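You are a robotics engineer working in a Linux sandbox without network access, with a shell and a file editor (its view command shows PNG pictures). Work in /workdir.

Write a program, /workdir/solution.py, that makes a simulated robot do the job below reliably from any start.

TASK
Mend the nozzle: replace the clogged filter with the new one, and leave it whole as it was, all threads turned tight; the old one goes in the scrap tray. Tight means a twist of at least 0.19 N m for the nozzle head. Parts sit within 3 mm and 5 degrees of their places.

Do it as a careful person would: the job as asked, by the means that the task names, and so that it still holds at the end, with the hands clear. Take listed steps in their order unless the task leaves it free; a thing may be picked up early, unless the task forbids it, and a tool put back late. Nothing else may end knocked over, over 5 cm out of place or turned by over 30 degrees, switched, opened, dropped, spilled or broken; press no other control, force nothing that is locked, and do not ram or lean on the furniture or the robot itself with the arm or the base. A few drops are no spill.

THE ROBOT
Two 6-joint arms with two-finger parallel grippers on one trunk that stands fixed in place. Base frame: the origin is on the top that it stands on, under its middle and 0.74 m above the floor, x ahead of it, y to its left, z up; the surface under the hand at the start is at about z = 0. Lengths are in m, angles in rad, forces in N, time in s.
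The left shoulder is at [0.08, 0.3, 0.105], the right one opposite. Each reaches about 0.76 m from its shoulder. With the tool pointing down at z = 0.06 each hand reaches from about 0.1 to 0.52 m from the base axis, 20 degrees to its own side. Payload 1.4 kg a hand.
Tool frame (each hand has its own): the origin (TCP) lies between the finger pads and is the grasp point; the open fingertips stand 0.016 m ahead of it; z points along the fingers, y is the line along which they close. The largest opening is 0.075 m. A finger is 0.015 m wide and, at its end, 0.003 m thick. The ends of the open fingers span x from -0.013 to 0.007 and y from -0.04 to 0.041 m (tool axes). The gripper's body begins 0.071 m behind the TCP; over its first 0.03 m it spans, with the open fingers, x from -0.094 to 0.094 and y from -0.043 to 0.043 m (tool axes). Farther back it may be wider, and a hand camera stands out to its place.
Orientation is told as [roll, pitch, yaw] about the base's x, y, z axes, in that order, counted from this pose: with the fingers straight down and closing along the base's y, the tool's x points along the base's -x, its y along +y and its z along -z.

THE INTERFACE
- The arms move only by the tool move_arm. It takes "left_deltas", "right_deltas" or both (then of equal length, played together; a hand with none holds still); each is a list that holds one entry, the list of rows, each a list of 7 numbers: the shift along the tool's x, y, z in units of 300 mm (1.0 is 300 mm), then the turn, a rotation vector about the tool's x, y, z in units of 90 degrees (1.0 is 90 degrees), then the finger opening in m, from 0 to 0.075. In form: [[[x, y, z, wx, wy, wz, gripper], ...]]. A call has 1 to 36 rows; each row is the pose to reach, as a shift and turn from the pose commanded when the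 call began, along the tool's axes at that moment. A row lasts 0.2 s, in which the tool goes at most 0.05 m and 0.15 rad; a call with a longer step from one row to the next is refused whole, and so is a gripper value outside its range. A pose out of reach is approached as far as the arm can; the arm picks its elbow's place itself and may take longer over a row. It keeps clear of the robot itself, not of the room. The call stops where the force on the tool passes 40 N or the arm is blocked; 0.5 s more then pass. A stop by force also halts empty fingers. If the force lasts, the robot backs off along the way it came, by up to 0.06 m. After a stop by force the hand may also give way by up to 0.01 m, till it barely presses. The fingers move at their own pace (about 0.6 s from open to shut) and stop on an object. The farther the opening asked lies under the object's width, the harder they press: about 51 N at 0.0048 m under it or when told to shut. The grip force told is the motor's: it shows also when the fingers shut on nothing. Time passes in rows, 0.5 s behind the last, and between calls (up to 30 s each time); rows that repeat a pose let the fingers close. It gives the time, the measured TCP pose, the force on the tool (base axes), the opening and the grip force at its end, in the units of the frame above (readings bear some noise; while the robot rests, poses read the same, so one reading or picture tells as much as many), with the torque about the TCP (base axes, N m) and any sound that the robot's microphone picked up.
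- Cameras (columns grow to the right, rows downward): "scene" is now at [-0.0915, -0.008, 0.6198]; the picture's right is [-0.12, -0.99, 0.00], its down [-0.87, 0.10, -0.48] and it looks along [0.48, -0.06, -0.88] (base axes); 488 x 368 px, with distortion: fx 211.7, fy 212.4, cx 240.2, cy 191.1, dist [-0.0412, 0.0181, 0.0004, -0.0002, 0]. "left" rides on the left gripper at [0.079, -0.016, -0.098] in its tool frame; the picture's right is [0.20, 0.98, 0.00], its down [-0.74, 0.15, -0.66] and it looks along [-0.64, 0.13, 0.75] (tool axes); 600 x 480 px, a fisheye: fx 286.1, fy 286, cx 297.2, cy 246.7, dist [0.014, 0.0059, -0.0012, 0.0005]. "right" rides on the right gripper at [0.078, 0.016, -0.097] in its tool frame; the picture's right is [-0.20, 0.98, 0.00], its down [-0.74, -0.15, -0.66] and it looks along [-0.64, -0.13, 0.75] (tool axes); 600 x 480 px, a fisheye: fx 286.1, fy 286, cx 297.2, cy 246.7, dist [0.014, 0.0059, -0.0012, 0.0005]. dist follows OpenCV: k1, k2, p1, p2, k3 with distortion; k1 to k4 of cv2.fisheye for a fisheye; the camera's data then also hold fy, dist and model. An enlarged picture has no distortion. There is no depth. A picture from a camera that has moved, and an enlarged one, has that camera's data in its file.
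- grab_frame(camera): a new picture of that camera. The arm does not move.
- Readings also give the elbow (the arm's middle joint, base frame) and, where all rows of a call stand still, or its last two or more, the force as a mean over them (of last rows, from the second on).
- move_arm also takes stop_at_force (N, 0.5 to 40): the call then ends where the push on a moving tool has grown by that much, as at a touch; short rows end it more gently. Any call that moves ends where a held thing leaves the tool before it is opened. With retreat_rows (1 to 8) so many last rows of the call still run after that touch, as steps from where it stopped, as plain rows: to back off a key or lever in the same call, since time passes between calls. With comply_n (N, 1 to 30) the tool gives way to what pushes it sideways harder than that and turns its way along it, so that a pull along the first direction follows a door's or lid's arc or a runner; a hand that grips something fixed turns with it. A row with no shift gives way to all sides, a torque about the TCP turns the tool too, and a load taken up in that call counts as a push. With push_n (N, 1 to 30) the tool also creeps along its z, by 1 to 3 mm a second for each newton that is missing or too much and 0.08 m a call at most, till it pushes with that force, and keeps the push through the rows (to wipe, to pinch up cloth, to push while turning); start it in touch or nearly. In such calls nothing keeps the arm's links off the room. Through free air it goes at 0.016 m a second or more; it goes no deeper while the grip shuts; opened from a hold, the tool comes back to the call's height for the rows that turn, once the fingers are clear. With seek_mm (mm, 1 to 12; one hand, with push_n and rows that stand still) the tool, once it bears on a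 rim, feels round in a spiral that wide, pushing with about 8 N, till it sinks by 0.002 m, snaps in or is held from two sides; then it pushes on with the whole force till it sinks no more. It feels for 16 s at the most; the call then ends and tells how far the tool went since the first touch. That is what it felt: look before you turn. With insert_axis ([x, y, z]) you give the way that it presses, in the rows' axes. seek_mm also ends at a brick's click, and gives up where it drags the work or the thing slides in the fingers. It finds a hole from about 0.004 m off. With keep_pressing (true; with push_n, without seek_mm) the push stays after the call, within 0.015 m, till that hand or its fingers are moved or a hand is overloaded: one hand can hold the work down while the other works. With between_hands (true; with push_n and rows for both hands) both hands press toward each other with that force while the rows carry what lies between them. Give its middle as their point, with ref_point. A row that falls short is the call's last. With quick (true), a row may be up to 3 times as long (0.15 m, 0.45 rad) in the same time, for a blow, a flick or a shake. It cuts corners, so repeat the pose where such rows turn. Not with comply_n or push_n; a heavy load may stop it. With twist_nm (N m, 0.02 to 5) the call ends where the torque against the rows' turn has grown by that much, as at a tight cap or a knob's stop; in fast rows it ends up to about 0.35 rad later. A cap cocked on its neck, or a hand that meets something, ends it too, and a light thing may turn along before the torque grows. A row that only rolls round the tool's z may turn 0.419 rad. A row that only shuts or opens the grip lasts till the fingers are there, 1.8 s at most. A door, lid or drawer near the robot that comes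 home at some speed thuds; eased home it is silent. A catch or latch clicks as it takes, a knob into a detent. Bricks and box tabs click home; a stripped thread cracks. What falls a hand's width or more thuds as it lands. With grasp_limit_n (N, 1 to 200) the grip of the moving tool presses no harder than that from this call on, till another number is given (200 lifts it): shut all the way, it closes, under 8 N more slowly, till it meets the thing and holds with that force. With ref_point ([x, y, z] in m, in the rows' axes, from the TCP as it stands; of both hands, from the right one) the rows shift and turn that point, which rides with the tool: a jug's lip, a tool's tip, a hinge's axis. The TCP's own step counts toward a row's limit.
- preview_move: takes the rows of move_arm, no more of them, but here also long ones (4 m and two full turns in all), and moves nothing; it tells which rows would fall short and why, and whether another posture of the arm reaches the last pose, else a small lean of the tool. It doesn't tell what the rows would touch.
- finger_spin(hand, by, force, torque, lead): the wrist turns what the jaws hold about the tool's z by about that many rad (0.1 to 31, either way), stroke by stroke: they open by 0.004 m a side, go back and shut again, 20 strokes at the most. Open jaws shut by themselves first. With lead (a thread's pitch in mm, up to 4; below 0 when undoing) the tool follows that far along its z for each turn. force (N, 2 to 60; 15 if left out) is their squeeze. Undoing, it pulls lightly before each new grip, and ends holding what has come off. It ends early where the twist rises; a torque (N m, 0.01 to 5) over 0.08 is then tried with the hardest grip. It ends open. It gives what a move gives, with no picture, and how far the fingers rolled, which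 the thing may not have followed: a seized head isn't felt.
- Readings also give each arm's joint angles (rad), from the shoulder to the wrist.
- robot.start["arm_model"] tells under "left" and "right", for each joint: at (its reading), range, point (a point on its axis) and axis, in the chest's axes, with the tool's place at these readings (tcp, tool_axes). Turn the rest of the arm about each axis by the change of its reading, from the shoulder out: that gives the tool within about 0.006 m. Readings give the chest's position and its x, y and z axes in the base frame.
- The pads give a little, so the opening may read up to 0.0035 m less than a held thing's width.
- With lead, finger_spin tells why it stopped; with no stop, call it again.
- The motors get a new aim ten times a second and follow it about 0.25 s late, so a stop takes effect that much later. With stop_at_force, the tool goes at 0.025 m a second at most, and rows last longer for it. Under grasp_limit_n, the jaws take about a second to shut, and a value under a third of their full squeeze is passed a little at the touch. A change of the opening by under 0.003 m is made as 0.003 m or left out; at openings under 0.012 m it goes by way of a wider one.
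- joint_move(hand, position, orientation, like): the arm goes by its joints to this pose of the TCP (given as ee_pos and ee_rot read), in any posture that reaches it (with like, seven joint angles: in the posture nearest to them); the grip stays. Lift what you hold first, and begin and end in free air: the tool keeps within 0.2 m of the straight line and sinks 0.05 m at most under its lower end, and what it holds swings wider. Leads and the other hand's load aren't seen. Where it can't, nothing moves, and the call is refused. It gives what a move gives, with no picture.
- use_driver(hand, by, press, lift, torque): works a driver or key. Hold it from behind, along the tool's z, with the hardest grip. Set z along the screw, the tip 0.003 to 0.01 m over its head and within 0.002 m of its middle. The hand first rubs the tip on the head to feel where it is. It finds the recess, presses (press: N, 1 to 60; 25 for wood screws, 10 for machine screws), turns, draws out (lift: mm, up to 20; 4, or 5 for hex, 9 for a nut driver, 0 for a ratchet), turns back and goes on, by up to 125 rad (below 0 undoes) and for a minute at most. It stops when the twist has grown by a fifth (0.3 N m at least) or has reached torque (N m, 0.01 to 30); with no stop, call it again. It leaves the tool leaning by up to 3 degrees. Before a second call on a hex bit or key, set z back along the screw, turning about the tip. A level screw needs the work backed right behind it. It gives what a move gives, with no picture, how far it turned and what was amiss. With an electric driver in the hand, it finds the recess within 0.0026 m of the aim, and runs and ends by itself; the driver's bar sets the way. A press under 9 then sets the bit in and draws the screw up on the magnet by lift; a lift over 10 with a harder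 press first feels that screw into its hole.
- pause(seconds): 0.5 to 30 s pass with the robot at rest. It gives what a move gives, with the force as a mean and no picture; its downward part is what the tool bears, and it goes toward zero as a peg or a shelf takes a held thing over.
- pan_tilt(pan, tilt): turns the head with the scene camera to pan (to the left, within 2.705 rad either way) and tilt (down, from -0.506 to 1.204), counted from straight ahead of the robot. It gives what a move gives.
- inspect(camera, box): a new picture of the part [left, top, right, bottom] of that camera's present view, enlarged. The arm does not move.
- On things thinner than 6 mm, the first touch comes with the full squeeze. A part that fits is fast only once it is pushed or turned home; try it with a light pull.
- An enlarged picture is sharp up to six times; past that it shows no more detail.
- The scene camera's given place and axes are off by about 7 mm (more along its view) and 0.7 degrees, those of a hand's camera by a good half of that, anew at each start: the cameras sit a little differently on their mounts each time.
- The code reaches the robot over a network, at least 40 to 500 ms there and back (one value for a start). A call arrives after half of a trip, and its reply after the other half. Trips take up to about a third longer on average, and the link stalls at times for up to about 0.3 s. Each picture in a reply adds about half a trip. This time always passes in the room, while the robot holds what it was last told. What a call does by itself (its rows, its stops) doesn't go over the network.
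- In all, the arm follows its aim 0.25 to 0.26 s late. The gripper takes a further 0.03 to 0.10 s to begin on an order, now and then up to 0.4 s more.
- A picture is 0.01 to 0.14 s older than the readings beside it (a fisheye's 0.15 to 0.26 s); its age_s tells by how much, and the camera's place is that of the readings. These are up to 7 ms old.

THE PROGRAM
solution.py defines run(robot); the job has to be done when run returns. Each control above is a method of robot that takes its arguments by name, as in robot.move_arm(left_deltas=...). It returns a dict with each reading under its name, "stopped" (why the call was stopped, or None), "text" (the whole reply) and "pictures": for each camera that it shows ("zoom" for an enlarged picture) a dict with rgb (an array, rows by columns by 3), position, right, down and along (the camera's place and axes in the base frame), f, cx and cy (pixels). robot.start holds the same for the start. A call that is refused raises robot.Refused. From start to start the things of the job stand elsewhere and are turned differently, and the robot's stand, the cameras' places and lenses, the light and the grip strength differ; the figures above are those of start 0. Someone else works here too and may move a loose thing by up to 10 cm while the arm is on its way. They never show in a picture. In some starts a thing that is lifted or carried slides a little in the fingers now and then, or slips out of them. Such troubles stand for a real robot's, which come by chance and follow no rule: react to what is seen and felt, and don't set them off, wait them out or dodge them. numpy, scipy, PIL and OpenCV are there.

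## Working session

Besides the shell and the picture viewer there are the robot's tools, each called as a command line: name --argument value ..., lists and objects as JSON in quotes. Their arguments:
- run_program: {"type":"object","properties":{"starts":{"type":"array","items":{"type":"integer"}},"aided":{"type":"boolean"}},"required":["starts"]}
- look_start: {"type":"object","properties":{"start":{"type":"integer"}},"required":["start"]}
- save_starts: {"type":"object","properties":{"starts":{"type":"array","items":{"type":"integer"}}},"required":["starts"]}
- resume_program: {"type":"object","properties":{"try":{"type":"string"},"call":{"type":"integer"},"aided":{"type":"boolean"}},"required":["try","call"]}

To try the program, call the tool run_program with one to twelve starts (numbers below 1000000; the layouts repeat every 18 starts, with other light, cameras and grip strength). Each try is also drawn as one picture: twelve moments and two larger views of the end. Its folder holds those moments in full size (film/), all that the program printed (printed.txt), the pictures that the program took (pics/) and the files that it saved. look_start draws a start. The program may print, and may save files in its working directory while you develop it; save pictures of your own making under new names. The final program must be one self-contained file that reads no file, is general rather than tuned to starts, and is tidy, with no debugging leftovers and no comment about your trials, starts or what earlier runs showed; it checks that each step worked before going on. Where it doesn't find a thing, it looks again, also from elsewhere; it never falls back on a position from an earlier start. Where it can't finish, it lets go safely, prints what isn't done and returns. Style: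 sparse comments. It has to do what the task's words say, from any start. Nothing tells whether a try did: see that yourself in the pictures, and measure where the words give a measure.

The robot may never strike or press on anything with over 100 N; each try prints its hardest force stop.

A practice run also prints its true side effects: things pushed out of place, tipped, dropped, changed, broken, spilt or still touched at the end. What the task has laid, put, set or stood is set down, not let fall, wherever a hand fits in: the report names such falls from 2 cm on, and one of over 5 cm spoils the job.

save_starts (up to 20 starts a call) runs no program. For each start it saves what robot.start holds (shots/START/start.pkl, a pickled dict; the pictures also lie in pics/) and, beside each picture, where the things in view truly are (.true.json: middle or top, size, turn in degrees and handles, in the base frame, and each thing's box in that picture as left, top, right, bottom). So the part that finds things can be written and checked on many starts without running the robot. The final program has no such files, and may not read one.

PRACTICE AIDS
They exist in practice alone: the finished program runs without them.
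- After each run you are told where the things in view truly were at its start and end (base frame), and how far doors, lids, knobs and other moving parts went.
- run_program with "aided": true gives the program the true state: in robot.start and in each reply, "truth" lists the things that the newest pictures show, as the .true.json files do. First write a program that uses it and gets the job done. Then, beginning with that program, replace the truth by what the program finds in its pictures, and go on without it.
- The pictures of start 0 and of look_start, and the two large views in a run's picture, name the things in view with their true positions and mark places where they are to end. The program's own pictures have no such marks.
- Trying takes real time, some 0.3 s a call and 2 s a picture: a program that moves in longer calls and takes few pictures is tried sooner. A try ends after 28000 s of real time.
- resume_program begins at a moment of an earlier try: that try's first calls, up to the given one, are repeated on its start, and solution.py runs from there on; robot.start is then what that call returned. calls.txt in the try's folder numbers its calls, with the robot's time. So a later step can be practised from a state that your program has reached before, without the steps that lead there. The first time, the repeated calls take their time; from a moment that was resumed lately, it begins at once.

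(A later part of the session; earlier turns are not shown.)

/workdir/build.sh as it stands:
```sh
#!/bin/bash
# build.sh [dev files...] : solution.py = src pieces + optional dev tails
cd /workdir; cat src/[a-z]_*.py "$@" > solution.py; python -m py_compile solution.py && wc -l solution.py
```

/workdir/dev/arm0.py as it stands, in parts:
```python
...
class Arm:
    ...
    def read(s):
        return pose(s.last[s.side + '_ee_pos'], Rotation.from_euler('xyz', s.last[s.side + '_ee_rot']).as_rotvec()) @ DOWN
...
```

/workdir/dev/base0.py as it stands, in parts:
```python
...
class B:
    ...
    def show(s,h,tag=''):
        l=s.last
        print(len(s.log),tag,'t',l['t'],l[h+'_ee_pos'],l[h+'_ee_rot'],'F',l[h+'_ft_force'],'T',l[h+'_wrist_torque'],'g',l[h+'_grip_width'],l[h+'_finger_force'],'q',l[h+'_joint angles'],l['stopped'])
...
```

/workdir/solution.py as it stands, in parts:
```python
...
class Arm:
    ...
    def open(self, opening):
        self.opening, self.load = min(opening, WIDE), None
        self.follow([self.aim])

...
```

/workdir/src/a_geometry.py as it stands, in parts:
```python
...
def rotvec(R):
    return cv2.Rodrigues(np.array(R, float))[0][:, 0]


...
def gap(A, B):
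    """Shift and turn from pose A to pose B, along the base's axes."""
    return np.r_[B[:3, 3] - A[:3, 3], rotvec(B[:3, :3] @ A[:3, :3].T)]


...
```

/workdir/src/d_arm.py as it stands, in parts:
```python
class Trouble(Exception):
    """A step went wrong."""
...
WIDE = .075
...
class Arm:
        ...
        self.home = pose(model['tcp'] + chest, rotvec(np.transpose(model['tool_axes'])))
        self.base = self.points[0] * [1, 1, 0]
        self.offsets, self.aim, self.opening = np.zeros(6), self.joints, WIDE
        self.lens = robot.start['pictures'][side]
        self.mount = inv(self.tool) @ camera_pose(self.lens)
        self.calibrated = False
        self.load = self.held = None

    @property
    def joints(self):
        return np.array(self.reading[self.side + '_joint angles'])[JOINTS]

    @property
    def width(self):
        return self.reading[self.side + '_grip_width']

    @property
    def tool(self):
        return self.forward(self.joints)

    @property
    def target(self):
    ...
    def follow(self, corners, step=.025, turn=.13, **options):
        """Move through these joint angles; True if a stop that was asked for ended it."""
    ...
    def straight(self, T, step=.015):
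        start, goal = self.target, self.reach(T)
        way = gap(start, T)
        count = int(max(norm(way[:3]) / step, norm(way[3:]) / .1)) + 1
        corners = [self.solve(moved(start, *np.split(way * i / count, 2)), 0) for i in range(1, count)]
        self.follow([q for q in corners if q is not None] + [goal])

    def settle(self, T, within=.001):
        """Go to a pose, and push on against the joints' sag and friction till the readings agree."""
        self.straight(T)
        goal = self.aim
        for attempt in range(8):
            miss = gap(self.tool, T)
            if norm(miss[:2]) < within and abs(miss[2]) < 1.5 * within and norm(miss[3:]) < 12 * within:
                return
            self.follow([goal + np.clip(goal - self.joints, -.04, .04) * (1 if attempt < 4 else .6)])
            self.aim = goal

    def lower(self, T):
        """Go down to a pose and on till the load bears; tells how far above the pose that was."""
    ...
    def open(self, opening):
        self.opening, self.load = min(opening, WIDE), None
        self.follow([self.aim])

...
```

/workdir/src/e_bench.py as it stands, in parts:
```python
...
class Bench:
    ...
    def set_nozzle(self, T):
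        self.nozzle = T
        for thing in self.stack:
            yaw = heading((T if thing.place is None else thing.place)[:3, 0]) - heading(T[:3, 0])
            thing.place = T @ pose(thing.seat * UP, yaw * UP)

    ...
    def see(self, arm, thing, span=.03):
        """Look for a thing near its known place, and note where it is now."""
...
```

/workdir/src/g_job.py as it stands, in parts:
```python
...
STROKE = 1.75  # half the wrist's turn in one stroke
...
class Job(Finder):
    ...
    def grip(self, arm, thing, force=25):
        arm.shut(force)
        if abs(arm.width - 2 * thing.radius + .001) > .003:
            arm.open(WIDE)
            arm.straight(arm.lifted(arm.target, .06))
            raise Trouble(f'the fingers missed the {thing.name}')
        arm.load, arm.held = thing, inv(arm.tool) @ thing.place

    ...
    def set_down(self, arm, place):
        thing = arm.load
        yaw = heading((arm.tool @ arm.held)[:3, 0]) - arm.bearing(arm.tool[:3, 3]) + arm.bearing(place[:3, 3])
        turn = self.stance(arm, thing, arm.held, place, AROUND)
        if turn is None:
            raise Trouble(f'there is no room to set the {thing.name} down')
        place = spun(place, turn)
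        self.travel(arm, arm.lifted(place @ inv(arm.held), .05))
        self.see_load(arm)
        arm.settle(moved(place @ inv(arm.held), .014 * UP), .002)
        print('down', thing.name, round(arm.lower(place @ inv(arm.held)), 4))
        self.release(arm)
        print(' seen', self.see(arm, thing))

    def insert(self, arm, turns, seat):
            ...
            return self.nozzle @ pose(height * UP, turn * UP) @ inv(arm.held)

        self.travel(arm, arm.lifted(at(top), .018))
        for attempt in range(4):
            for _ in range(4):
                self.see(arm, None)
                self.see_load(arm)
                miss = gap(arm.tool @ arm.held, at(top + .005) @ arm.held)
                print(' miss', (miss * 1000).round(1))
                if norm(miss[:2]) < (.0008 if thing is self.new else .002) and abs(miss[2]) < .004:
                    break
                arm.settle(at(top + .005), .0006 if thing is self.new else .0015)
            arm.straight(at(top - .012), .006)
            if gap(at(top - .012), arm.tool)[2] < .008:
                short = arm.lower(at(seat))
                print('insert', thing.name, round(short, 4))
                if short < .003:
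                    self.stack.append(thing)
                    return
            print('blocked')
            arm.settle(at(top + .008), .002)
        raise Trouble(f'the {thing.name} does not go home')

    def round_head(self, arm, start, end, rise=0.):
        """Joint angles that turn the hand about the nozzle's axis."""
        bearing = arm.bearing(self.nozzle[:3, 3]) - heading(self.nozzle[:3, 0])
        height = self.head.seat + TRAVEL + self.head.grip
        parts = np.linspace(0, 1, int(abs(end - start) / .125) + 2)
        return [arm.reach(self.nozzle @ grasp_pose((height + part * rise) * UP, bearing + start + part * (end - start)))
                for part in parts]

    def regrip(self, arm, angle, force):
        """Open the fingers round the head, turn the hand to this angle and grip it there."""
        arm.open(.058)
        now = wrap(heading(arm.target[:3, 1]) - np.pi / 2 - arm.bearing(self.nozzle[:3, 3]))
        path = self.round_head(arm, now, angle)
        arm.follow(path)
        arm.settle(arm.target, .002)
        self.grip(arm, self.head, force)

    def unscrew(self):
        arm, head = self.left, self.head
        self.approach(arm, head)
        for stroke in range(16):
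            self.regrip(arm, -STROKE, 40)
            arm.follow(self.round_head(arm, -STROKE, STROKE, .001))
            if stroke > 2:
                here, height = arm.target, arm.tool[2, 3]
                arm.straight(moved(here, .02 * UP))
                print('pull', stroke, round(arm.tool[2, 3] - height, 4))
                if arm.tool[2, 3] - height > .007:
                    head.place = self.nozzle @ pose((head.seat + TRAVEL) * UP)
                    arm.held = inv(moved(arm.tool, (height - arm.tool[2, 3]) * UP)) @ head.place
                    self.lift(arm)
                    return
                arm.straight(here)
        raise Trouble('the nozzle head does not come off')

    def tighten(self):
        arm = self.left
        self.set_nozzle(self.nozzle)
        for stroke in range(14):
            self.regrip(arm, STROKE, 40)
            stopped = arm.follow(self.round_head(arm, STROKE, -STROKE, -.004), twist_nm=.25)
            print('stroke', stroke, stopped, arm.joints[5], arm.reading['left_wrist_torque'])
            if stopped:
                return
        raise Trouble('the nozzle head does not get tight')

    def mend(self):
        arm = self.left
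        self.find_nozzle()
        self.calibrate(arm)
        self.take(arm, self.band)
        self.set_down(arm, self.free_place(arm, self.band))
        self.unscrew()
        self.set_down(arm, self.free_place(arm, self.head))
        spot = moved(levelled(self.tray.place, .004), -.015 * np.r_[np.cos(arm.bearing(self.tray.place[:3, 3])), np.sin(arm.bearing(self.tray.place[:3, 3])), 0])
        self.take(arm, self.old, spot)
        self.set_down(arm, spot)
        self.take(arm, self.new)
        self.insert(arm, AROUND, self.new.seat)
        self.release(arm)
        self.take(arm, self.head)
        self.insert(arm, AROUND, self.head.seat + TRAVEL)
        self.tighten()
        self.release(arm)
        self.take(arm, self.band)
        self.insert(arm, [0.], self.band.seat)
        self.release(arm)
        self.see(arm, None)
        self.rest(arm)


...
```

View /workdir/runs/013_start2/film.png

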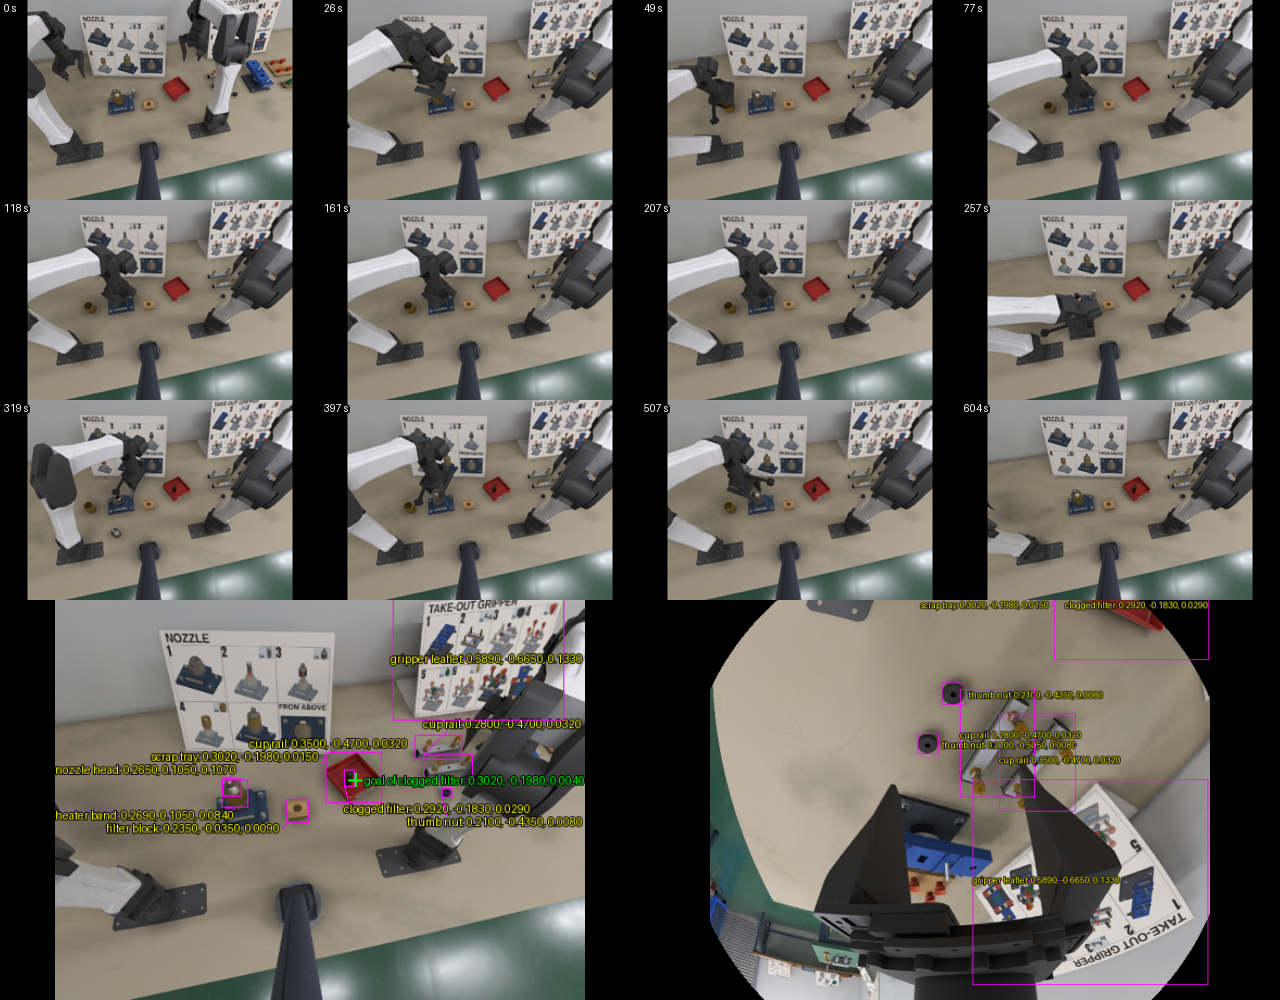

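```bash
cd /workdir
cat > dev/show.py <<'E'
import sys,pickle,glob,numpy as np
np.set_printoptions(precision=1,suppress=True,linewidth=220)
exec(open('/workdir/src/a_geometry.py').read())
def load(r): return pickle.load(open(glob.glob(f'/workdir/runs/{r}*/log.pkl')[0],'rb'))
if __name__=='__main__':
    D=load(sys.argv[1]); a,b=(int(x) for x in sys.argv[2:4])
    for e in D['log']:
        if not a<=e['n']<=b: continue
        r=e['reply']; st='<'.join(x for x in e['stack'] if x not in('follow','_fo','call','mend','run'))[:44]
        if 'tool' in e:
            s=e['side']; print(e['n'],f"t{r['t']:.0f}",st,'at',e['tool'][:3,3]*1000,'err',gap(e['goal'],e['tool'])*1000,'F',np.array(r[s+'_ft_force']),'Tz',r[s+'_wrist_torque'][2],'q7',r[s+'_joint angles'][6],'w',r[s+'_grip_width'],(r['stopped'] or '')[:150])
        else:
            print(e['n'],e['kind'],st,[(f['name'][:8],round(f['q'],2),(f['T'][:3,3]*1000).round(1).tolist(),(rotvec(f['T'][:3,:3])*1000).round().tolist()) for f in e.get('fits',[])][-3:],[(t['name'][:10],t['centre'],t['yaw'],t['tilt']) for t in r.get('truth',[]) if t['name'] in sys.argv[4:] and 'centre' in t])
E
python dev/show.py 013 1 48 'heater band'
```

```text
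1 t3 travel<rest<survey<find_nozzle at [200.5 444.8 167.5] err [ 2.4  2.6 -0.3  4.1 -1.1  1.2] F [3.  1.5 1.4] Tz 0.05 q7 0.002 w 0.075 
2 t7 travel<rest<survey<find_nozzle at [ 198.8 -443.8  169.7] err [ 0.8 -1.6  1.8 -6.5 10.  -0.2] F [ 1.6 -1.2 -0.2] Tz 0.01 q7 0.005 w 0.075 
3 inspect survey<find_nozzle<<module> [] [('heater ban', [0.269, 0.105, 0.084], -90.0, 0)]
4 inspect survey<find_nozzle<<module> [] [('heater ban', [0.269, 0.105, 0.084], -90.0, 0)]
5 inspect survey<find_nozzle<<module> [] [('heater ban', [0.269, 0.105, 0.084], -90.0, 0)]
6 inspect survey<find_nozzle<<module> [] [('heater ban', [0.269, 0.105, 0.084], -90.0, 0)]
7 t10 open<calibrate at [199.8 444.  167.5] err [ 1.7  1.8 -0.4  4.7 -1.8  2.2] F [2.1 2.  1.7] Tz 0.02 q7 0.003 w 0.04 
8 inspect look<calibrate<<module> [('fingerti', 0.97, [0.3, -0.2, -1.0], [-0.0, 0.0, 0.0])] [('heater ban', [0.269, 0.105, 0.084], -90.0, 0)]
9 t12 open<calibrate at [199.8 444.  167.5] err [ 1.7  1.8 -0.4  4.7 -1.8  2.2] F [2.8 0.9 1.5] Tz 0.02 q7 0.003 w 0.075 
10 t16 travel<calibrate at [263.2 106.4 186.9] err [-1.1  0.7 -1.1 -6.4 -0.4 -1.3] F [-2.   2.8 -2.5] Tz -0.04 q7 -0.002 w 0.075 
11 inspect look<nozzle_from<calibrate [('nozzle_m', 0.8, [262.6, 106.4, -1.6], [-1.0, 31.0, -57.0])] [('heater ban', [0.269, 0.105, 0.084], -90.0, 0)]
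12 t20 travel<calibrate at [264.6 103.3 186.3] err [ 0.4 -1.1 -1.7  8.7  6.6 -3.9] F [ 2.8 -2.6  1.5] Tz 0.0 q7 1.243 w 0.075 
13 inspect look<nozzle_from<calibrate [('nozzle_m', 0.85, [258.8, 105.1, -1.9], [-13.0, 34.0, -54.0])] [('heater ban', [0.269, 0.105, 0.084], -90.0, 0)]
14 t26 travel<calibrate at [265.6 105.8 187.6] err [ 0.  -0.1 -0.4 -3.   5.7 13.4] F [ 0.5  0.5 -0.2] Tz 0.01 q7 -1.232 w 0.075 
15 inspect look<nozzle_from<calibrate [('nozzle_m', 0.78, [263.1, 104.0, -2.3], [-3.0, 28.0, -59.0])] [('heater ban', [0.269, 0.105, 0.084], -90.0, 0)]
16 t28 open<approach<take at [267.4 107.7 190.6] err [-0.  -0.1 -0.5 -3.3  5.7 13.3] F [0.6 0.2 0.1] Tz 0.07 q7 -1.232 w 0.075 
17 t32 travel<approach<take at [266.3 105.9 177.9] err [-0.6 -1.7  0.5  1.7  8.3 -8.9] F [ 1.3 -1.8  2. ] Tz -0.05 q7 0.279 w 0.075 
18 inspect look<nozzle_from<see<approach<take [('nozzle_m', 0.86, [271.1, 106.4, 0.2], [-3.0, 4.0, 4.0])] [('heater ban', [0.269, 0.105, 0.084], -90.0, 0)]
19 t35 straight<approach<take at [268.4 107.8 102.2] err [-0.  -0.2  1.7  5.2  2.5  2.6] F [ 2.4 -2.3  1.9] Tz 0.01 q7 0.281 w 0.075 
20 inspect look<nozzle_from<see<approach<take [('nozzle_m', 0.82, [270.6, 106.5, -0.1], [-1.0, 4.0, 4.0])] [('heater ban', [0.269, 0.105, 0.084], -90.0, 0)]
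21 t37 straight<settle<approach<take at [267.5 107.8  96.2] err [-0.4 -0.1  1.   2.5  2.7  0.6] F [ 1.6 -1.5  1.6] Tz 0.04 q7 0.281 w 0.075 
22 t40 shut<grip<take at [267.5 108.   95.2] err [-0.4  0.1 -0.1  0.4  4.6  1.8] F [ 1.9 -2.2  1.2] Tz 0.03 q7 0.281 w 0.0485 
23 t43 straight<settle<lift<take at [266.1 109.3 187.4] err [-1.4  1.4 -1.9 -0.6  1.  -2.4] F [-1.9  2.1 -5.1] Tz -0.01 q7 0.278 w 0.0485 
24 inspect look<see_load<lift<take [('band_mod', 0.71, [268.6, 108.2, 154.6], [0.0, 1.0, -2.0])] [('heater ban', [0.267, 0.106, 0.176], -90.0, 0)]
25 t47 travel<set_down at [266.7 257.   83. ] err [-1.2 -0.1  0.1  6.1 16.7  7. ] F [ 2.6 -2.1  1. ] Tz 0.03 q7 -0.047 w 0.0485 
26 inspect look<see_load<set_down [('band_mod', 0.61, [270.0, 256.5, 49.8], [8.0, -47.0, 207.0])] [('heater ban', [0.269, 0.256, 0.073], -78.0, 1)]
27 t49 straight<settle<set_down at [267.  258.1  48.8] err [-1.8  0.6  1.5  7.8  6.1  3.3] F [-0.2 -1.   0.7] Tz 0.05 q7 -0.063 w 0.0485 
28 t51 straight<lower<set_down at [269.  258.3  35.9] err [0.2 0.8 2.6 7.5 2.1 3.4] F [ 0.1 -0.7  0.1] Tz 0.02 q7 -0.065 w 0.0485 
29 t52 straight<lower<set_down at [269.1 258.2  33.4] err [0.2 0.8 3.1 8.  5.  3.4] F [-0.6 -1.4  3.7] Tz 0.05 q7 -0.065 w 0.0485 
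30 t54 straight<lower<set_down at [269.6 258.2  33.5] err [0.7 0.7 6.1 7.7 3.  3.4] F [ 0.3 -0.4  6.4] Tz 0.04 q7 -0.065 w 0.0486 
31 t55 open<release<set_down at [268.6 258.8  30.5] err [-0.3  1.3  3.1  6.9 -0.9  5.4] F [ 0.8 -1.6  1.5] Tz 0.0 q7 -0.065 w 0.0746 
32 t57 straight<release<set_down at [266.2 260.   74.7] err [-2.4  1.2 -4.5  2.5  9.7  0.1] F [-0.4 -0.3 -2.9] Tz 0.0 q7 -0.068 w 0.0746 
33 inspect look<see<set_down [('band_mod', 0.99, [271.2, 258.1, -1.1], [5.0, 11.0, 207.0])] [('heater ban', [0.272, 0.258, 0.022], -78.0, 0)]
34 t59 open<approach<unscrew at [266.4 259.9  74.9] err [-2.1  1.2 -4.2  2.3  8.7  0.1] F [-0.1  0.4 -2. ] Tz 0.05 q7 -0.068 w 0.0746 
35 t63 travel<approach<unscrew at [269.5 108.3 178.2] err [ -0.7   1.1   0.3 -11.5  -2.9   1. ] F [-2.3  3.6 -2.3] Tz -0.04 q7 0.058 w 0.0746 
36 inspect look<nozzle_from<see<approach<unscrew [('nozzle_m', 0.73, [268.6, 106.4, 0.2], [1.0, 4.0, -2.0])] [('heater ban', [0.272, 0.258, 0.022], -78.0, 0)]
37 t66 straight<approach<unscrew at [268.3 107.6 110.6] err [ 0.2  0.7  5.5 -7.4 -3.3 -3.1] F [0.9 0.8 0.5] Tz -0.03 q7 0.061 w 0.0746 
38 inspect look<nozzle_from<see<approach<unscrew [('nozzle_m', 0.81, [268.3, 106.0, 0.0], [-0.0, 3.0, -2.0])] [('heater ban', [0.272, 0.258, 0.022], -78.0, 0)]
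39 t68 straight<settle<approach<unscrew at [267.3 107.7 104.9] err [-0.5  1.1  4.9 -5.2 -1.1 -3.2] F [0.6 1.5 2.1] Tz -0.02 q7 0.063 w 0.0746 
40 t69 settle<approach<unscrew at [269.1 106.7 100.1] err [ 1.   1.2  5.  -8.4  0.  -1.3] F [0.2 0.3 1.4] Tz -0.03 q7 0.066 w 0.0746 
41 t71 settle<approach<unscrew at [268.8 106.5  98.9] err [ 2.4  0.  -1.1 -6.2 -0.5  3.7] F [ 1.7 -0.1  1.9] Tz -0.02 q7 0.068 w 0.0746 
42 t73 open<regrip<unscrew at [267.5 105.9  98.4] err [-0.2 -0.7 -1.6 -0.3  1.3  1.9] F [0.7 0.4 1.7] Tz 0.02 q7 0.072 w 0.0575 
43 t77 regrip<unscrew at [269.2 106.6 100.3] err [-0.2  0.  -5.8 15.5  8.  11.8] F [ 2.1 -3.9  0.8] Tz 0.01 q7 -1.646 w 0.0575 
44 t79 straight<settle<regrip<unscrew at [268.8 106.2 100.3] err [-0.6 -0.4 -5.8 15.5  8.   9.8] F [ 2.8 -2.4  1.6] Tz 0.04 q7 -1.646 w 0.0575 
45 t80 settle<regrip<unscrew at [269.5 106.1 104.3] err [-0.4 -0.9 -7.5 17.   7.9  8.6] F [ 1.6 -1.3  0.4] Tz 0.08 q7 -1.66 w 0.0575 
46 t82 shut<grip<regrip<unscrew at [269.4 106.2 104.4] err [ 0.  -0.4 -1.7  1.6 -0.3 -4.2] F [ 1.9 -2.4 -0.4] Tz 0.04 q7 -1.663 w 0.0394 
47 t90 unscrew at [269.  106.6 104.7] err [  1.    1.5  -2.4  16.8  -4.7 -23.3] F [ 3.2 -0.4 -0.9] Tz -0.11 q7 1.517 w 0.0387 
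48 t91 open<regrip<unscrew at [268.4 106.  105.3] err [  0.3   0.9  -1.7   7.1  -6.6 -19.2] F [ 2.9 -1.4  0.9] Tz -0.07 q7 1.52 w 0.0578 
```

```bash
cd /workdir; python dev/show.py 013 214 240 'nozzle head' | cut -c1-330; sed -n 225,232p runs/013_start2/calls.txt | cut -c1-200
```

```text
214 t477 tighten at [270.6 106.9 105. ] err [ 0.5  0.5  3.2 -6.6 -1.5 22.5] F [ 2.  -3.8  3.5] Tz 0.09 q7 -1.642 w 0.0395 
215 t479 open<regrip<tighten at [270.6 106.5 105. ] err [ 0.4  0.1  3.2 -6.6 -1.6 15.5] F [ 1.2 -2.8  2.2] Tz 0.06 q7 -1.648 w 0.0585 
216 t486 regrip<tighten at [268.2 105.  106.7] err [-0.6  0.1  1.   1.2  0.6 -7.5] F [ 3.1 -2.5  0.7] Tz -0.06 q7 1.531 w 0.0585 
217 t488 straight<settle<regrip<tighten at [268.2 105.  106.7] err [-0.6  0.1  1.   1.2  0.6 -7.5] F [ 1.6 -0.8  1.5] Tz -0.05 q7 1.531 w 0.0585 
218 t490 shut<grip<regrip<tighten at [267.9 105.2 105.7] err [-0.9  0.3 -0.   2.3  2.2  2.5] F [ 3.2 -1.3  0.9] Tz -0.06 q7 1.541 w 0.0396 
219 t498 tighten at [270.3 106.4 105.8] err [ 0.2  0.   4.1 -5.4  3.3 16.5] F [ 3.4 -3.8  4.5] Tz 0.07 q7 -1.648 w 0.0396 
220 t499 open<regrip<tighten at [269.  108.  103.3] err [-1.1  1.6  1.6 -3.8  4.5 16.5] F [ 1.9 -2.   1.6] Tz 0.08 q7 -1.648 w 0.0576 
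221 t507 regrip<tighten at [268.3 104.8 105.9] err [-0.5 -0.1  0.1 -1.   4.5 -2.5] F [ 2.3 -1.8  0.3] Tz -0.03 q7 1.534 w 0.0576 
222 t508 straight<settle<regrip<tighten at [268.3 104.8 105.9] err [-0.5 -0.1  0.1 -1.   4.5 -2.5] F [ 2.4 -1.5  1. ] Tz -0.03 q7 1.534 w 0.0576 
223 t510 shut<grip<regrip<tighten at [267.7 105.  106. ] err [-1.1  0.   0.3  1.2  4.2  0.5] F [ 2.1 -0.8  0.9] Tz -0.03 q7 1.539 w 0.0386 
224 t520 tighten at [270.5 106.5 105.2] err [ 0.4  0.1  3.4 -3.5  0.9 26.5] F [ 2.7 -3.5  4.6] Tz 0.1 q7 -1.637 w 0.0386 
225 t522 open<regrip<tighten at [269.2 107.3 102.4] err [-1.   0.9  0.7 -1.9  2.2 24.5] F [ 1.9 -2.3  1.1] Tz 0.05 q7 -1.637 w 0.0576 
226 t529 regrip<tighten at [268.6 105.  106. ] err [-0.2  0.1  0.3 -1.1  0.8 -4.5] F [ 2.2 -2.   1. ] Tz -0.03 q7 1.532 w 0.0576 
227 t530 straight<settle<regrip<tighten at [268.1 105.3 105.5] err [-0.7  0.4 -0.2  0.1  2.5 -4.5] F [ 2.2 -1.9  1.6] Tz -0.03 q7 1.532 w 0.0576 
228 t532 shut<grip<regrip<tighten at [268.  104.7 105.8] err [-0.8 -0.2  0.1 -0.5  1.7  0.5] F [ 3.4 -2.2  0.8] Tz -0.11 q7 1.539 w 0.0397 
229 t540 tighten at [270.6 107.  105.1] err [ 0.4  0.6  3.3 -4.6 -2.5 19.5] F [ 3.2 -2.7  4.2] Tz 0.1 q7 -1.644 w 0.0397 
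230 t542 open<regrip<tighten at [270.6 107.  105.1] err [ 0.4  0.6  3.3 -4.6 -2.5 19.5] F [ 2.5 -2.6  2.2] Tz 0.03 q7 -1.644 w 0.0578 
231 t549 regrip<tighten at [268.  105.2 106.2] err [-0.9  0.2  0.5  2.3  2.2 -2.5] F [ 2.  -2.2  1.1] Tz -0.05 q7 1.536 w 0.0578 
232 t551 straight<settle<regrip<tighten at [268.  105.2 106.2] err [-0.9  0.2  0.5  2.3  2.2 -2.5] F [ 2.8 -2.5  0.7] Tz -0.04 q7 1.536 w 0.0578 
233 t553 shut<grip<regrip<tighten at [268.  105.4 106.3] err [-0.8  0.5  0.6 -0.5  1.7  2.5] F [ 4.4 -1.6  3.1] Tz -0.08 q7 1.539 w 0.0394 
234 t557 tighten at [266.5 105.9 106.1] err [  -3.6   -0.5    4.3    4.2   14.5 2609.4] F [ 2.4 -1.1  1.4] Tz -0.19 q7 0.693 w 0.039 stopped in row 10 (left hand): the torque grew by the amount asked; the commanded pose is now the measured one
235 t558 open<release at [266.7 106.3 106. ] err [ 0.2  0.4 -0.1  1.6 -1.2 -2. ] F [ 0.8 -0.4  0.1] Tz -0.08 q7 0.691 w 0.07 
236 t560 straight<release at [267.5 106.4 168.8] err [ 0.7  0.1 -6.2 13.9  8.8  7. ] F [ 0.2  0.4 -2.5] Tz 0.01 q7 0.693 w 0.07 
237 t562 open<approach<take at [267.1 106.6 168.9] err [ 0.3  0.4 -6.1 15.1 10.5  7. ] F [ 1.  -0.4 -2.8] Tz 0.0 q7 0.693 w 0.075 
238 t566 travel<approach<take at [267.7 257.4  82.2] err [-0.7 -1.2  1.9 -2.1 11.7  7.2] F [ 2.2 -0.5  2.7] Tz 0.0 q7 -0.045 w 0.075 
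239 inspect look<see<approach<take [('band_mod', 0.99, [272.3, 257.6, -0.8], [4.0, 7.0, 192.0])] [('nozzle hea', [0.265, 0.105, 0.107], -41.0, 0)]
240 t568 straight<approach<take at [268.4 257.3  40.5] err [-0.9 -0.9  2.9 -2.8 -0.7 14.6] F [-0.2  0.4  1.6] Tz 0.05 q7 -0.051 w 0.075 
225 521.5 s move_arm
226 528.7 s move_arm
227 530.1 s move_arm
228 532.2 s move_arm
229 540.2 s move_arm
230 541.9 s move_arm
231 549.1 s move_arm
232 550.6 s move_arm
```

```bash
cd /workdir; cat > solution.py <<'E'
import numpy as np
def run(robot):
    print(list(robot.start.keys()))
    def roll(a,n=1,g=0.,**k):
        rows=[[0,0,0,0,0,a*(i+1)/n/(np.pi/2),g] for i in range(n)]
        return robot.move_arm(left_deltas=[rows+rows[-1:]*2],**k)
    q0=robot.start['left_joint angles'][6]; c=0
    for a,n in [(.6,5)]+[(.04,1)]*22:
        r=roll(a,n); c+=a
        print(round(c,2),round(q0-r['left_joint angles'][6],3),r['left_wrist_torque'][2],r['left_finger_force'],[(t['yaw'],t['centre'][2]) for t in r.get('truth',[]) if t['name']=='nozzle head'],[l for l in r['text'].split('\n') if 'sound' in l],r['stopped'])
E
```

```text
(no output)
```

resume_program --try "013_start2" --call 233 --aided true

```text
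start 2: the program ran to its end; ended at 586 s after 23 calls; force stops 0; side effects: nozzle head is still touched; picture: runs/014_start2/film.png
truly, at the start (base frame, m): filter middle [0.313, 0.03, 0.025], turned 152.0 degrees; heater band middle [0.269, 0.105, 0.084], turned -90.0 degrees; nozzle head middle [0.265, 0.105, 0.107], turned -90.0 degrees; scrap tray top [0.302, -0.198, 0.004], turned -68.0 degrees; scrap tray middle [0.302, -0.198, 0.015], turned -68.0 degrees; cup rail middle [0.35, -0.47, 0.032], turned -90.0 degrees; cup rail middle [0.28, -0.47, 0.032], turned -90.0 degrees; thumb nut middle [0.21, -0.435, 0.008], turned -90.0 degrees; nozzle leaflet middle [0.54, 0.028, 0.133], turned -103.0 degrees; thumb nut middle [0.21, -0.505, 0.008], turned -90.0 degrees; filter block middle [0.235, -0.035, 0.009], turned -90.0 degrees; gripper leaflet middle [0.589, -0.665, 0.133], turned -90.0 degrees
truly, at the end (base frame, m): filter middle [0.265, 0.105, 0.079], turned 164.0 degrees; heater band middle [0.272, 0.258, 0.022], turned -78.0 degrees; nozzle head middle [0.265, 0.105, 0.107], turned -49.0 degrees; clogged filter middle [0.292, -0.183, 0.029], turned -112.0 degrees; scrap tray top [0.302, -0.198, 0.004], turned -68.0 degrees; thumb nut middle [0.21, -0.435, 0.008], turned -90.0 degrees; thumb nut middle [0.21, -0.505, 0.008], turned -90.0 degrees; filter block middle [0.235, -0.035, 0.009], turned -90.0 degrees; cup rail middle [0.28, -0.47, 0.032], turned -90.0 degrees; cup rail middle [0.35, -0.47, 0.032], turned -90.0 degrees; nozzle leaflet middle [0.54, 0.028, 0.133], turned -103.0 degrees; scrap tray middle [0.302, -0.198, 0.015], turned -68.0 degrees; gripper leaflet middle [0.589, -0.665, 0.133], turned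 -90.0 degrees
['stopped', 'text', 't', 'left_ee_pos', 'left_ee_rot', 'left_ft_force', 'left_mean force', 'left_wrist_torque', 'left_grip_width', 'left_finger_force', 'left_joint angles', 'left_elbow', 'right_ee_pos', 'right_ee_rot', 'right_ft_force', 'right_mean force', 'right_wrist_torque', 'right_grip_width', 'right_finger_force', 'right_joint angles', 'right_elbow', "left joints allow a turn about the tool's z of", 'chest position', 'chest axes', 'head pan, tilt', 'truth', 'pictures', 'arm_model']
0.6 0.544 0.17 32.9 [(-26.0, 0.107)] [] None
0.64 0.584 0.19 32.4 [(-28.0, 0.107)] [] None
0.68 0.617 0.2 31.5 [(-30.0, 0.107)] [] None
0.72 0.649 0.25 31.8 [(-31.0, 0.107)] [] None
0.76 0.679 0.28 31.6 [(-33.0, 0.107)] [] None
0.8 0.717 0.31 31.2 [(-34.0, 0.107)] [] None
0.84 0.754 0.3 30.1 [(-36.0, 0.107)] [] None
0.88 0.78 0.32 30.2 [(-37.0, 0.107)] [] None
0.92 0.813 0.34 30.2 [(-39.0, 0.107)] [] None
0.96 0.848 0.35 29.8 [(-41.0, 0.107)] [] None
1.0 0.886 0.38 29.7 [(-43.0, 0.107)] [] None
1.04 0.918 0.46 30.1 [(-45.0, 0.107)] [] None
1.08 0.954 0.36 30.4 [(-47.0, 0.107)] [] None
1.12 0.991 0.47 30.1 [(-49.0, 0.107)] [] None
1.16 1.01 0.56 30.0 [(-49.0, 0.107)] [] None
1.2 1.052 0.44 30.2 [(-49.0, 0.107)] [] None
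1.24 1.08 0.56 31.6 [(-49.0, 0.107)] [] None
1.28 1.106 0.62 32.5 [(-49.0, 0.107)] [] None
1.32 1.146 0.59 33.0 [(-49.0, 0.107)] [] None
1.36 1.19 0.49 33.9 [(-49.0, 0.107)] [] None
1.4 1.225 0.5 34.5 [(-49.0, 0.107)] [] None
1.44 1.27 0.41 34.8 [(-49.0, 0.107)] [] None
1.48 1.312 0.36 33.7 [(-49.0, 0.107)] [] None
```

```bash
cd /workdir; cat > solution.py <<'E'
import numpy as np
def run(robot):
    c=0
    def roll(a,n=1,g=0.,**k):
        nonlocal c
        rows=[[0,0,0,0,0,a*(i+1)/n/(np.pi/2),g] for i in range(n)]
        r=robot.move_arm(left_deltas=[rows+rows[-1:]*2],**k); c+=a
        print(round(c,2),round(q0-r['left_joint angles'][6],3),r['left_wrist_torque'][2],r['left_finger_force'],[t['yaw'] for t in r.get('truth',[]) if t['name']=='nozzle head'],[l for l in r['text'].split('\n') if 'sound' in l] or '',r['stopped'] or '')
    q0=robot.start['left_joint angles'][6]
    roll(.9,7,grasp_limit_n=200)
    for i in range(12): roll(-.06)
    roll(.7,6)
    for i in range(14): roll(.1)
E
```

```text
(no output)
```

resume_program --try "013_start2" --call 233 --aided true

```text
start 2: the program ran to its end; ended at 595 s after 28 calls; force stops 0; side effects: nozzle head is still touched; picture: runs/015_start2/film.png
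truly, at the start (base frame, m): filter middle [0.313, 0.03, 0.025], turned 152.0 degrees; heater band middle [0.269, 0.105, 0.084], turned -90.0 degrees; nozzle head middle [0.265, 0.105, 0.107], turned -90.0 degrees; scrap tray top [0.302, -0.198, 0.004], turned -68.0 degrees; scrap tray middle [0.302, -0.198, 0.015], turned -68.0 degrees; cup rail middle [0.35, -0.47, 0.032], turned -90.0 degrees; cup rail middle [0.28, -0.47, 0.032], turned -90.0 degrees; thumb nut middle [0.21, -0.435, 0.008], turned -90.0 degrees; nozzle leaflet middle [0.54, 0.028, 0.133], turned -103.0 degrees; thumb nut middle [0.21, -0.505, 0.008], turned -90.0 degrees; filter block middle [0.235, -0.035, 0.009], turned -90.0 degrees; gripper leaflet middle [0.589, -0.665, 0.133], turned -90.0 degrees
truly, at the end (base frame, m): heater band middle [0.272, 0.258, 0.022], turned -78.0 degrees; nozzle head middle [0.265, 0.105, 0.107], turned -49.0 degrees; clogged filter middle [0.292, -0.183, 0.029], turned -112.0 degrees; scrap tray top [0.302, -0.198, 0.004], turned -68.0 degrees; thumb nut middle [0.21, -0.435, 0.008], turned -90.0 degrees; filter block middle [0.235, -0.035, 0.009], turned -90.0 degrees; thumb nut middle [0.21, -0.505, 0.008], turned -90.0 degrees; cup rail middle [0.28, -0.47, 0.032], turned -90.0 degrees; cup rail middle [0.35, -0.47, 0.032], turned -90.0 degrees; nozzle leaflet middle [0.54, 0.028, 0.133], turned -103.0 degrees; scrap tray middle [0.302, -0.198, 0.015], turned -68.0 degrees; gripper leaflet middle [0.589, -0.665, 0.133], turned -90.0 degrees
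0.9 0.799 0.35 52.9 [-41.0]  
0.84 0.795 -0.04 52.5 [-41.0]  
0.78 0.778 -0.33 52.1 [-40.0]  
0.72 0.729 -0.34 52.8 [-37.0]  
0.66 0.663 -0.29 52.7 [-33.0]  
0.6 0.614 -0.26 52.1 [-30.0]  
0.54 0.546 -0.16 52.0 [-26.0]  
0.48 0.478 -0.14 52.2 [-22.0]  
0.42 0.417 -0.12 52.4 [-18.0]  
0.36 0.357 -0.11 52.3 [-14.0]  
0.3 0.307 -0.11 52.6 [-11.0]  
0.24 0.247 -0.14 52.6 [-8.0]  
0.18 0.185 -0.12 52.6 [-4.0]  
0.88 0.789 0.31 51.2 [-39.0]  
0.98 0.867 0.35 51.3 [-43.0]  
1.08 0.96 0.44 50.7 [-48.0]  
1.18 1.019 0.63 49.9 [-49.0]  
1.28 1.08 0.91 52.1 [-49.0]  
1.38 1.178 0.82 54.4 [-49.0]  
1.48 1.282 0.62 53.9 [-49.0]  
1.58 1.403 0.21 52.1 [-49.0]  
1.68 1.476 0.49 49.3 [-49.0]  
1.78 1.506 1.04 50.6 [-49.0]  
1.88 1.607 0.92 53.4 [-49.0]  
1.98 1.719 0.63 54.3 [-49.0]  
2.08 1.832 0.33 52.1 [-49.0]  
2.18 1.914 0.44 49.1 [-49.0]  
2.28 1.953 0.9 49.4 [-49.0]
```

```bash
cd /workdir
python - <<'E'
s=open('src/g_job.py').read()
a=s.index("    def tighten"); b=s.index("    def mend")
s=s[:a]+'''    def tighten(self):
        """Screw the head on till the twist, less what free running takes, is well over what is asked."""
        arm, running = self.left, []
        self.set_nozzle(self.nozzle)
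        for stroke in range(14):
            self.regrip(arm, STROKE)
            if not arm.follow(self.round_head(arm, STROKE, -STROKE, -.004), twist_nm=.2):
                running.append(arm.twist)
                continue
            self.regrip(arm, STROKE)
            twists = [0.]
            for angle in STROKE - np.arange(1, 16) * .06:
                arm.follow(self.round_head(arm, angle, angle)[-1:])
                twists.append(arm.twist - np.median(running or [.1]))
                if np.mean(twists[-2:]) > .29:
                    print('tight', stroke, np.round(running, 2), np.round(twists, 2))
                    return
            print('not yet', stroke, np.round(twists, 2))
        raise Trouble('the nozzle head does not get tight')

'''+s[b:]
s=s.replace("def regrip(self, arm, angle, force):","def regrip(self, arm, angle):").replace("self.grip(arm, self.head, force)","self.grip(arm, self.head, 200)").replace("self.regrip(arm, -STROKE, 40)","self.regrip(arm, -STROKE)")
s=s.replace("                print('pull', stroke, round(arm.tool[2, 3] - height, 4))\n","")
s=s.replace("                print(' miss', (miss * 1000).round(1))\n","")
s=s.replace("        print(' seen', self.see(arm, thing))\n","        if not self.see(arm, thing): print('not seen')\n")
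s=s.replace("print('down', thing.name, round(arm.lower(place @ inv(arm.held)), 4))","arm.lower(place @ inv(arm.held))")
s=s.replace("                print('insert', thing.name, round(short, 4))\n","")
open('src/g_job.py','w').write(s)
s=open('src/d_arm.py').read()
s=s.replace('''    @property
    def tool(self):''','''    @property
    def twist(self):
        return self.reading[self.side + '_wrist_torque'][2]

    @property
    def tool(self):''')
s=s.replace('''        self.straight(T)
        goal = self.aim
''','''        if abs(gap(self.target, T)).max() > 2e-4:
            self.straight(T)
        goal = self.aim
''')
s=s.replace('''        self.opening, self.load = min(opening, WIDE), None
        self.follow([self.aim])''','''        if self.opening != min(opening, WIDE):
            self.opening, self.load = min(opening, WIDE), None
            self.follow([self.aim])''')
open('src/d_arm.py','w').write(s)
E
./build.sh dev/tail.py
```

```text
883 solution.py
```

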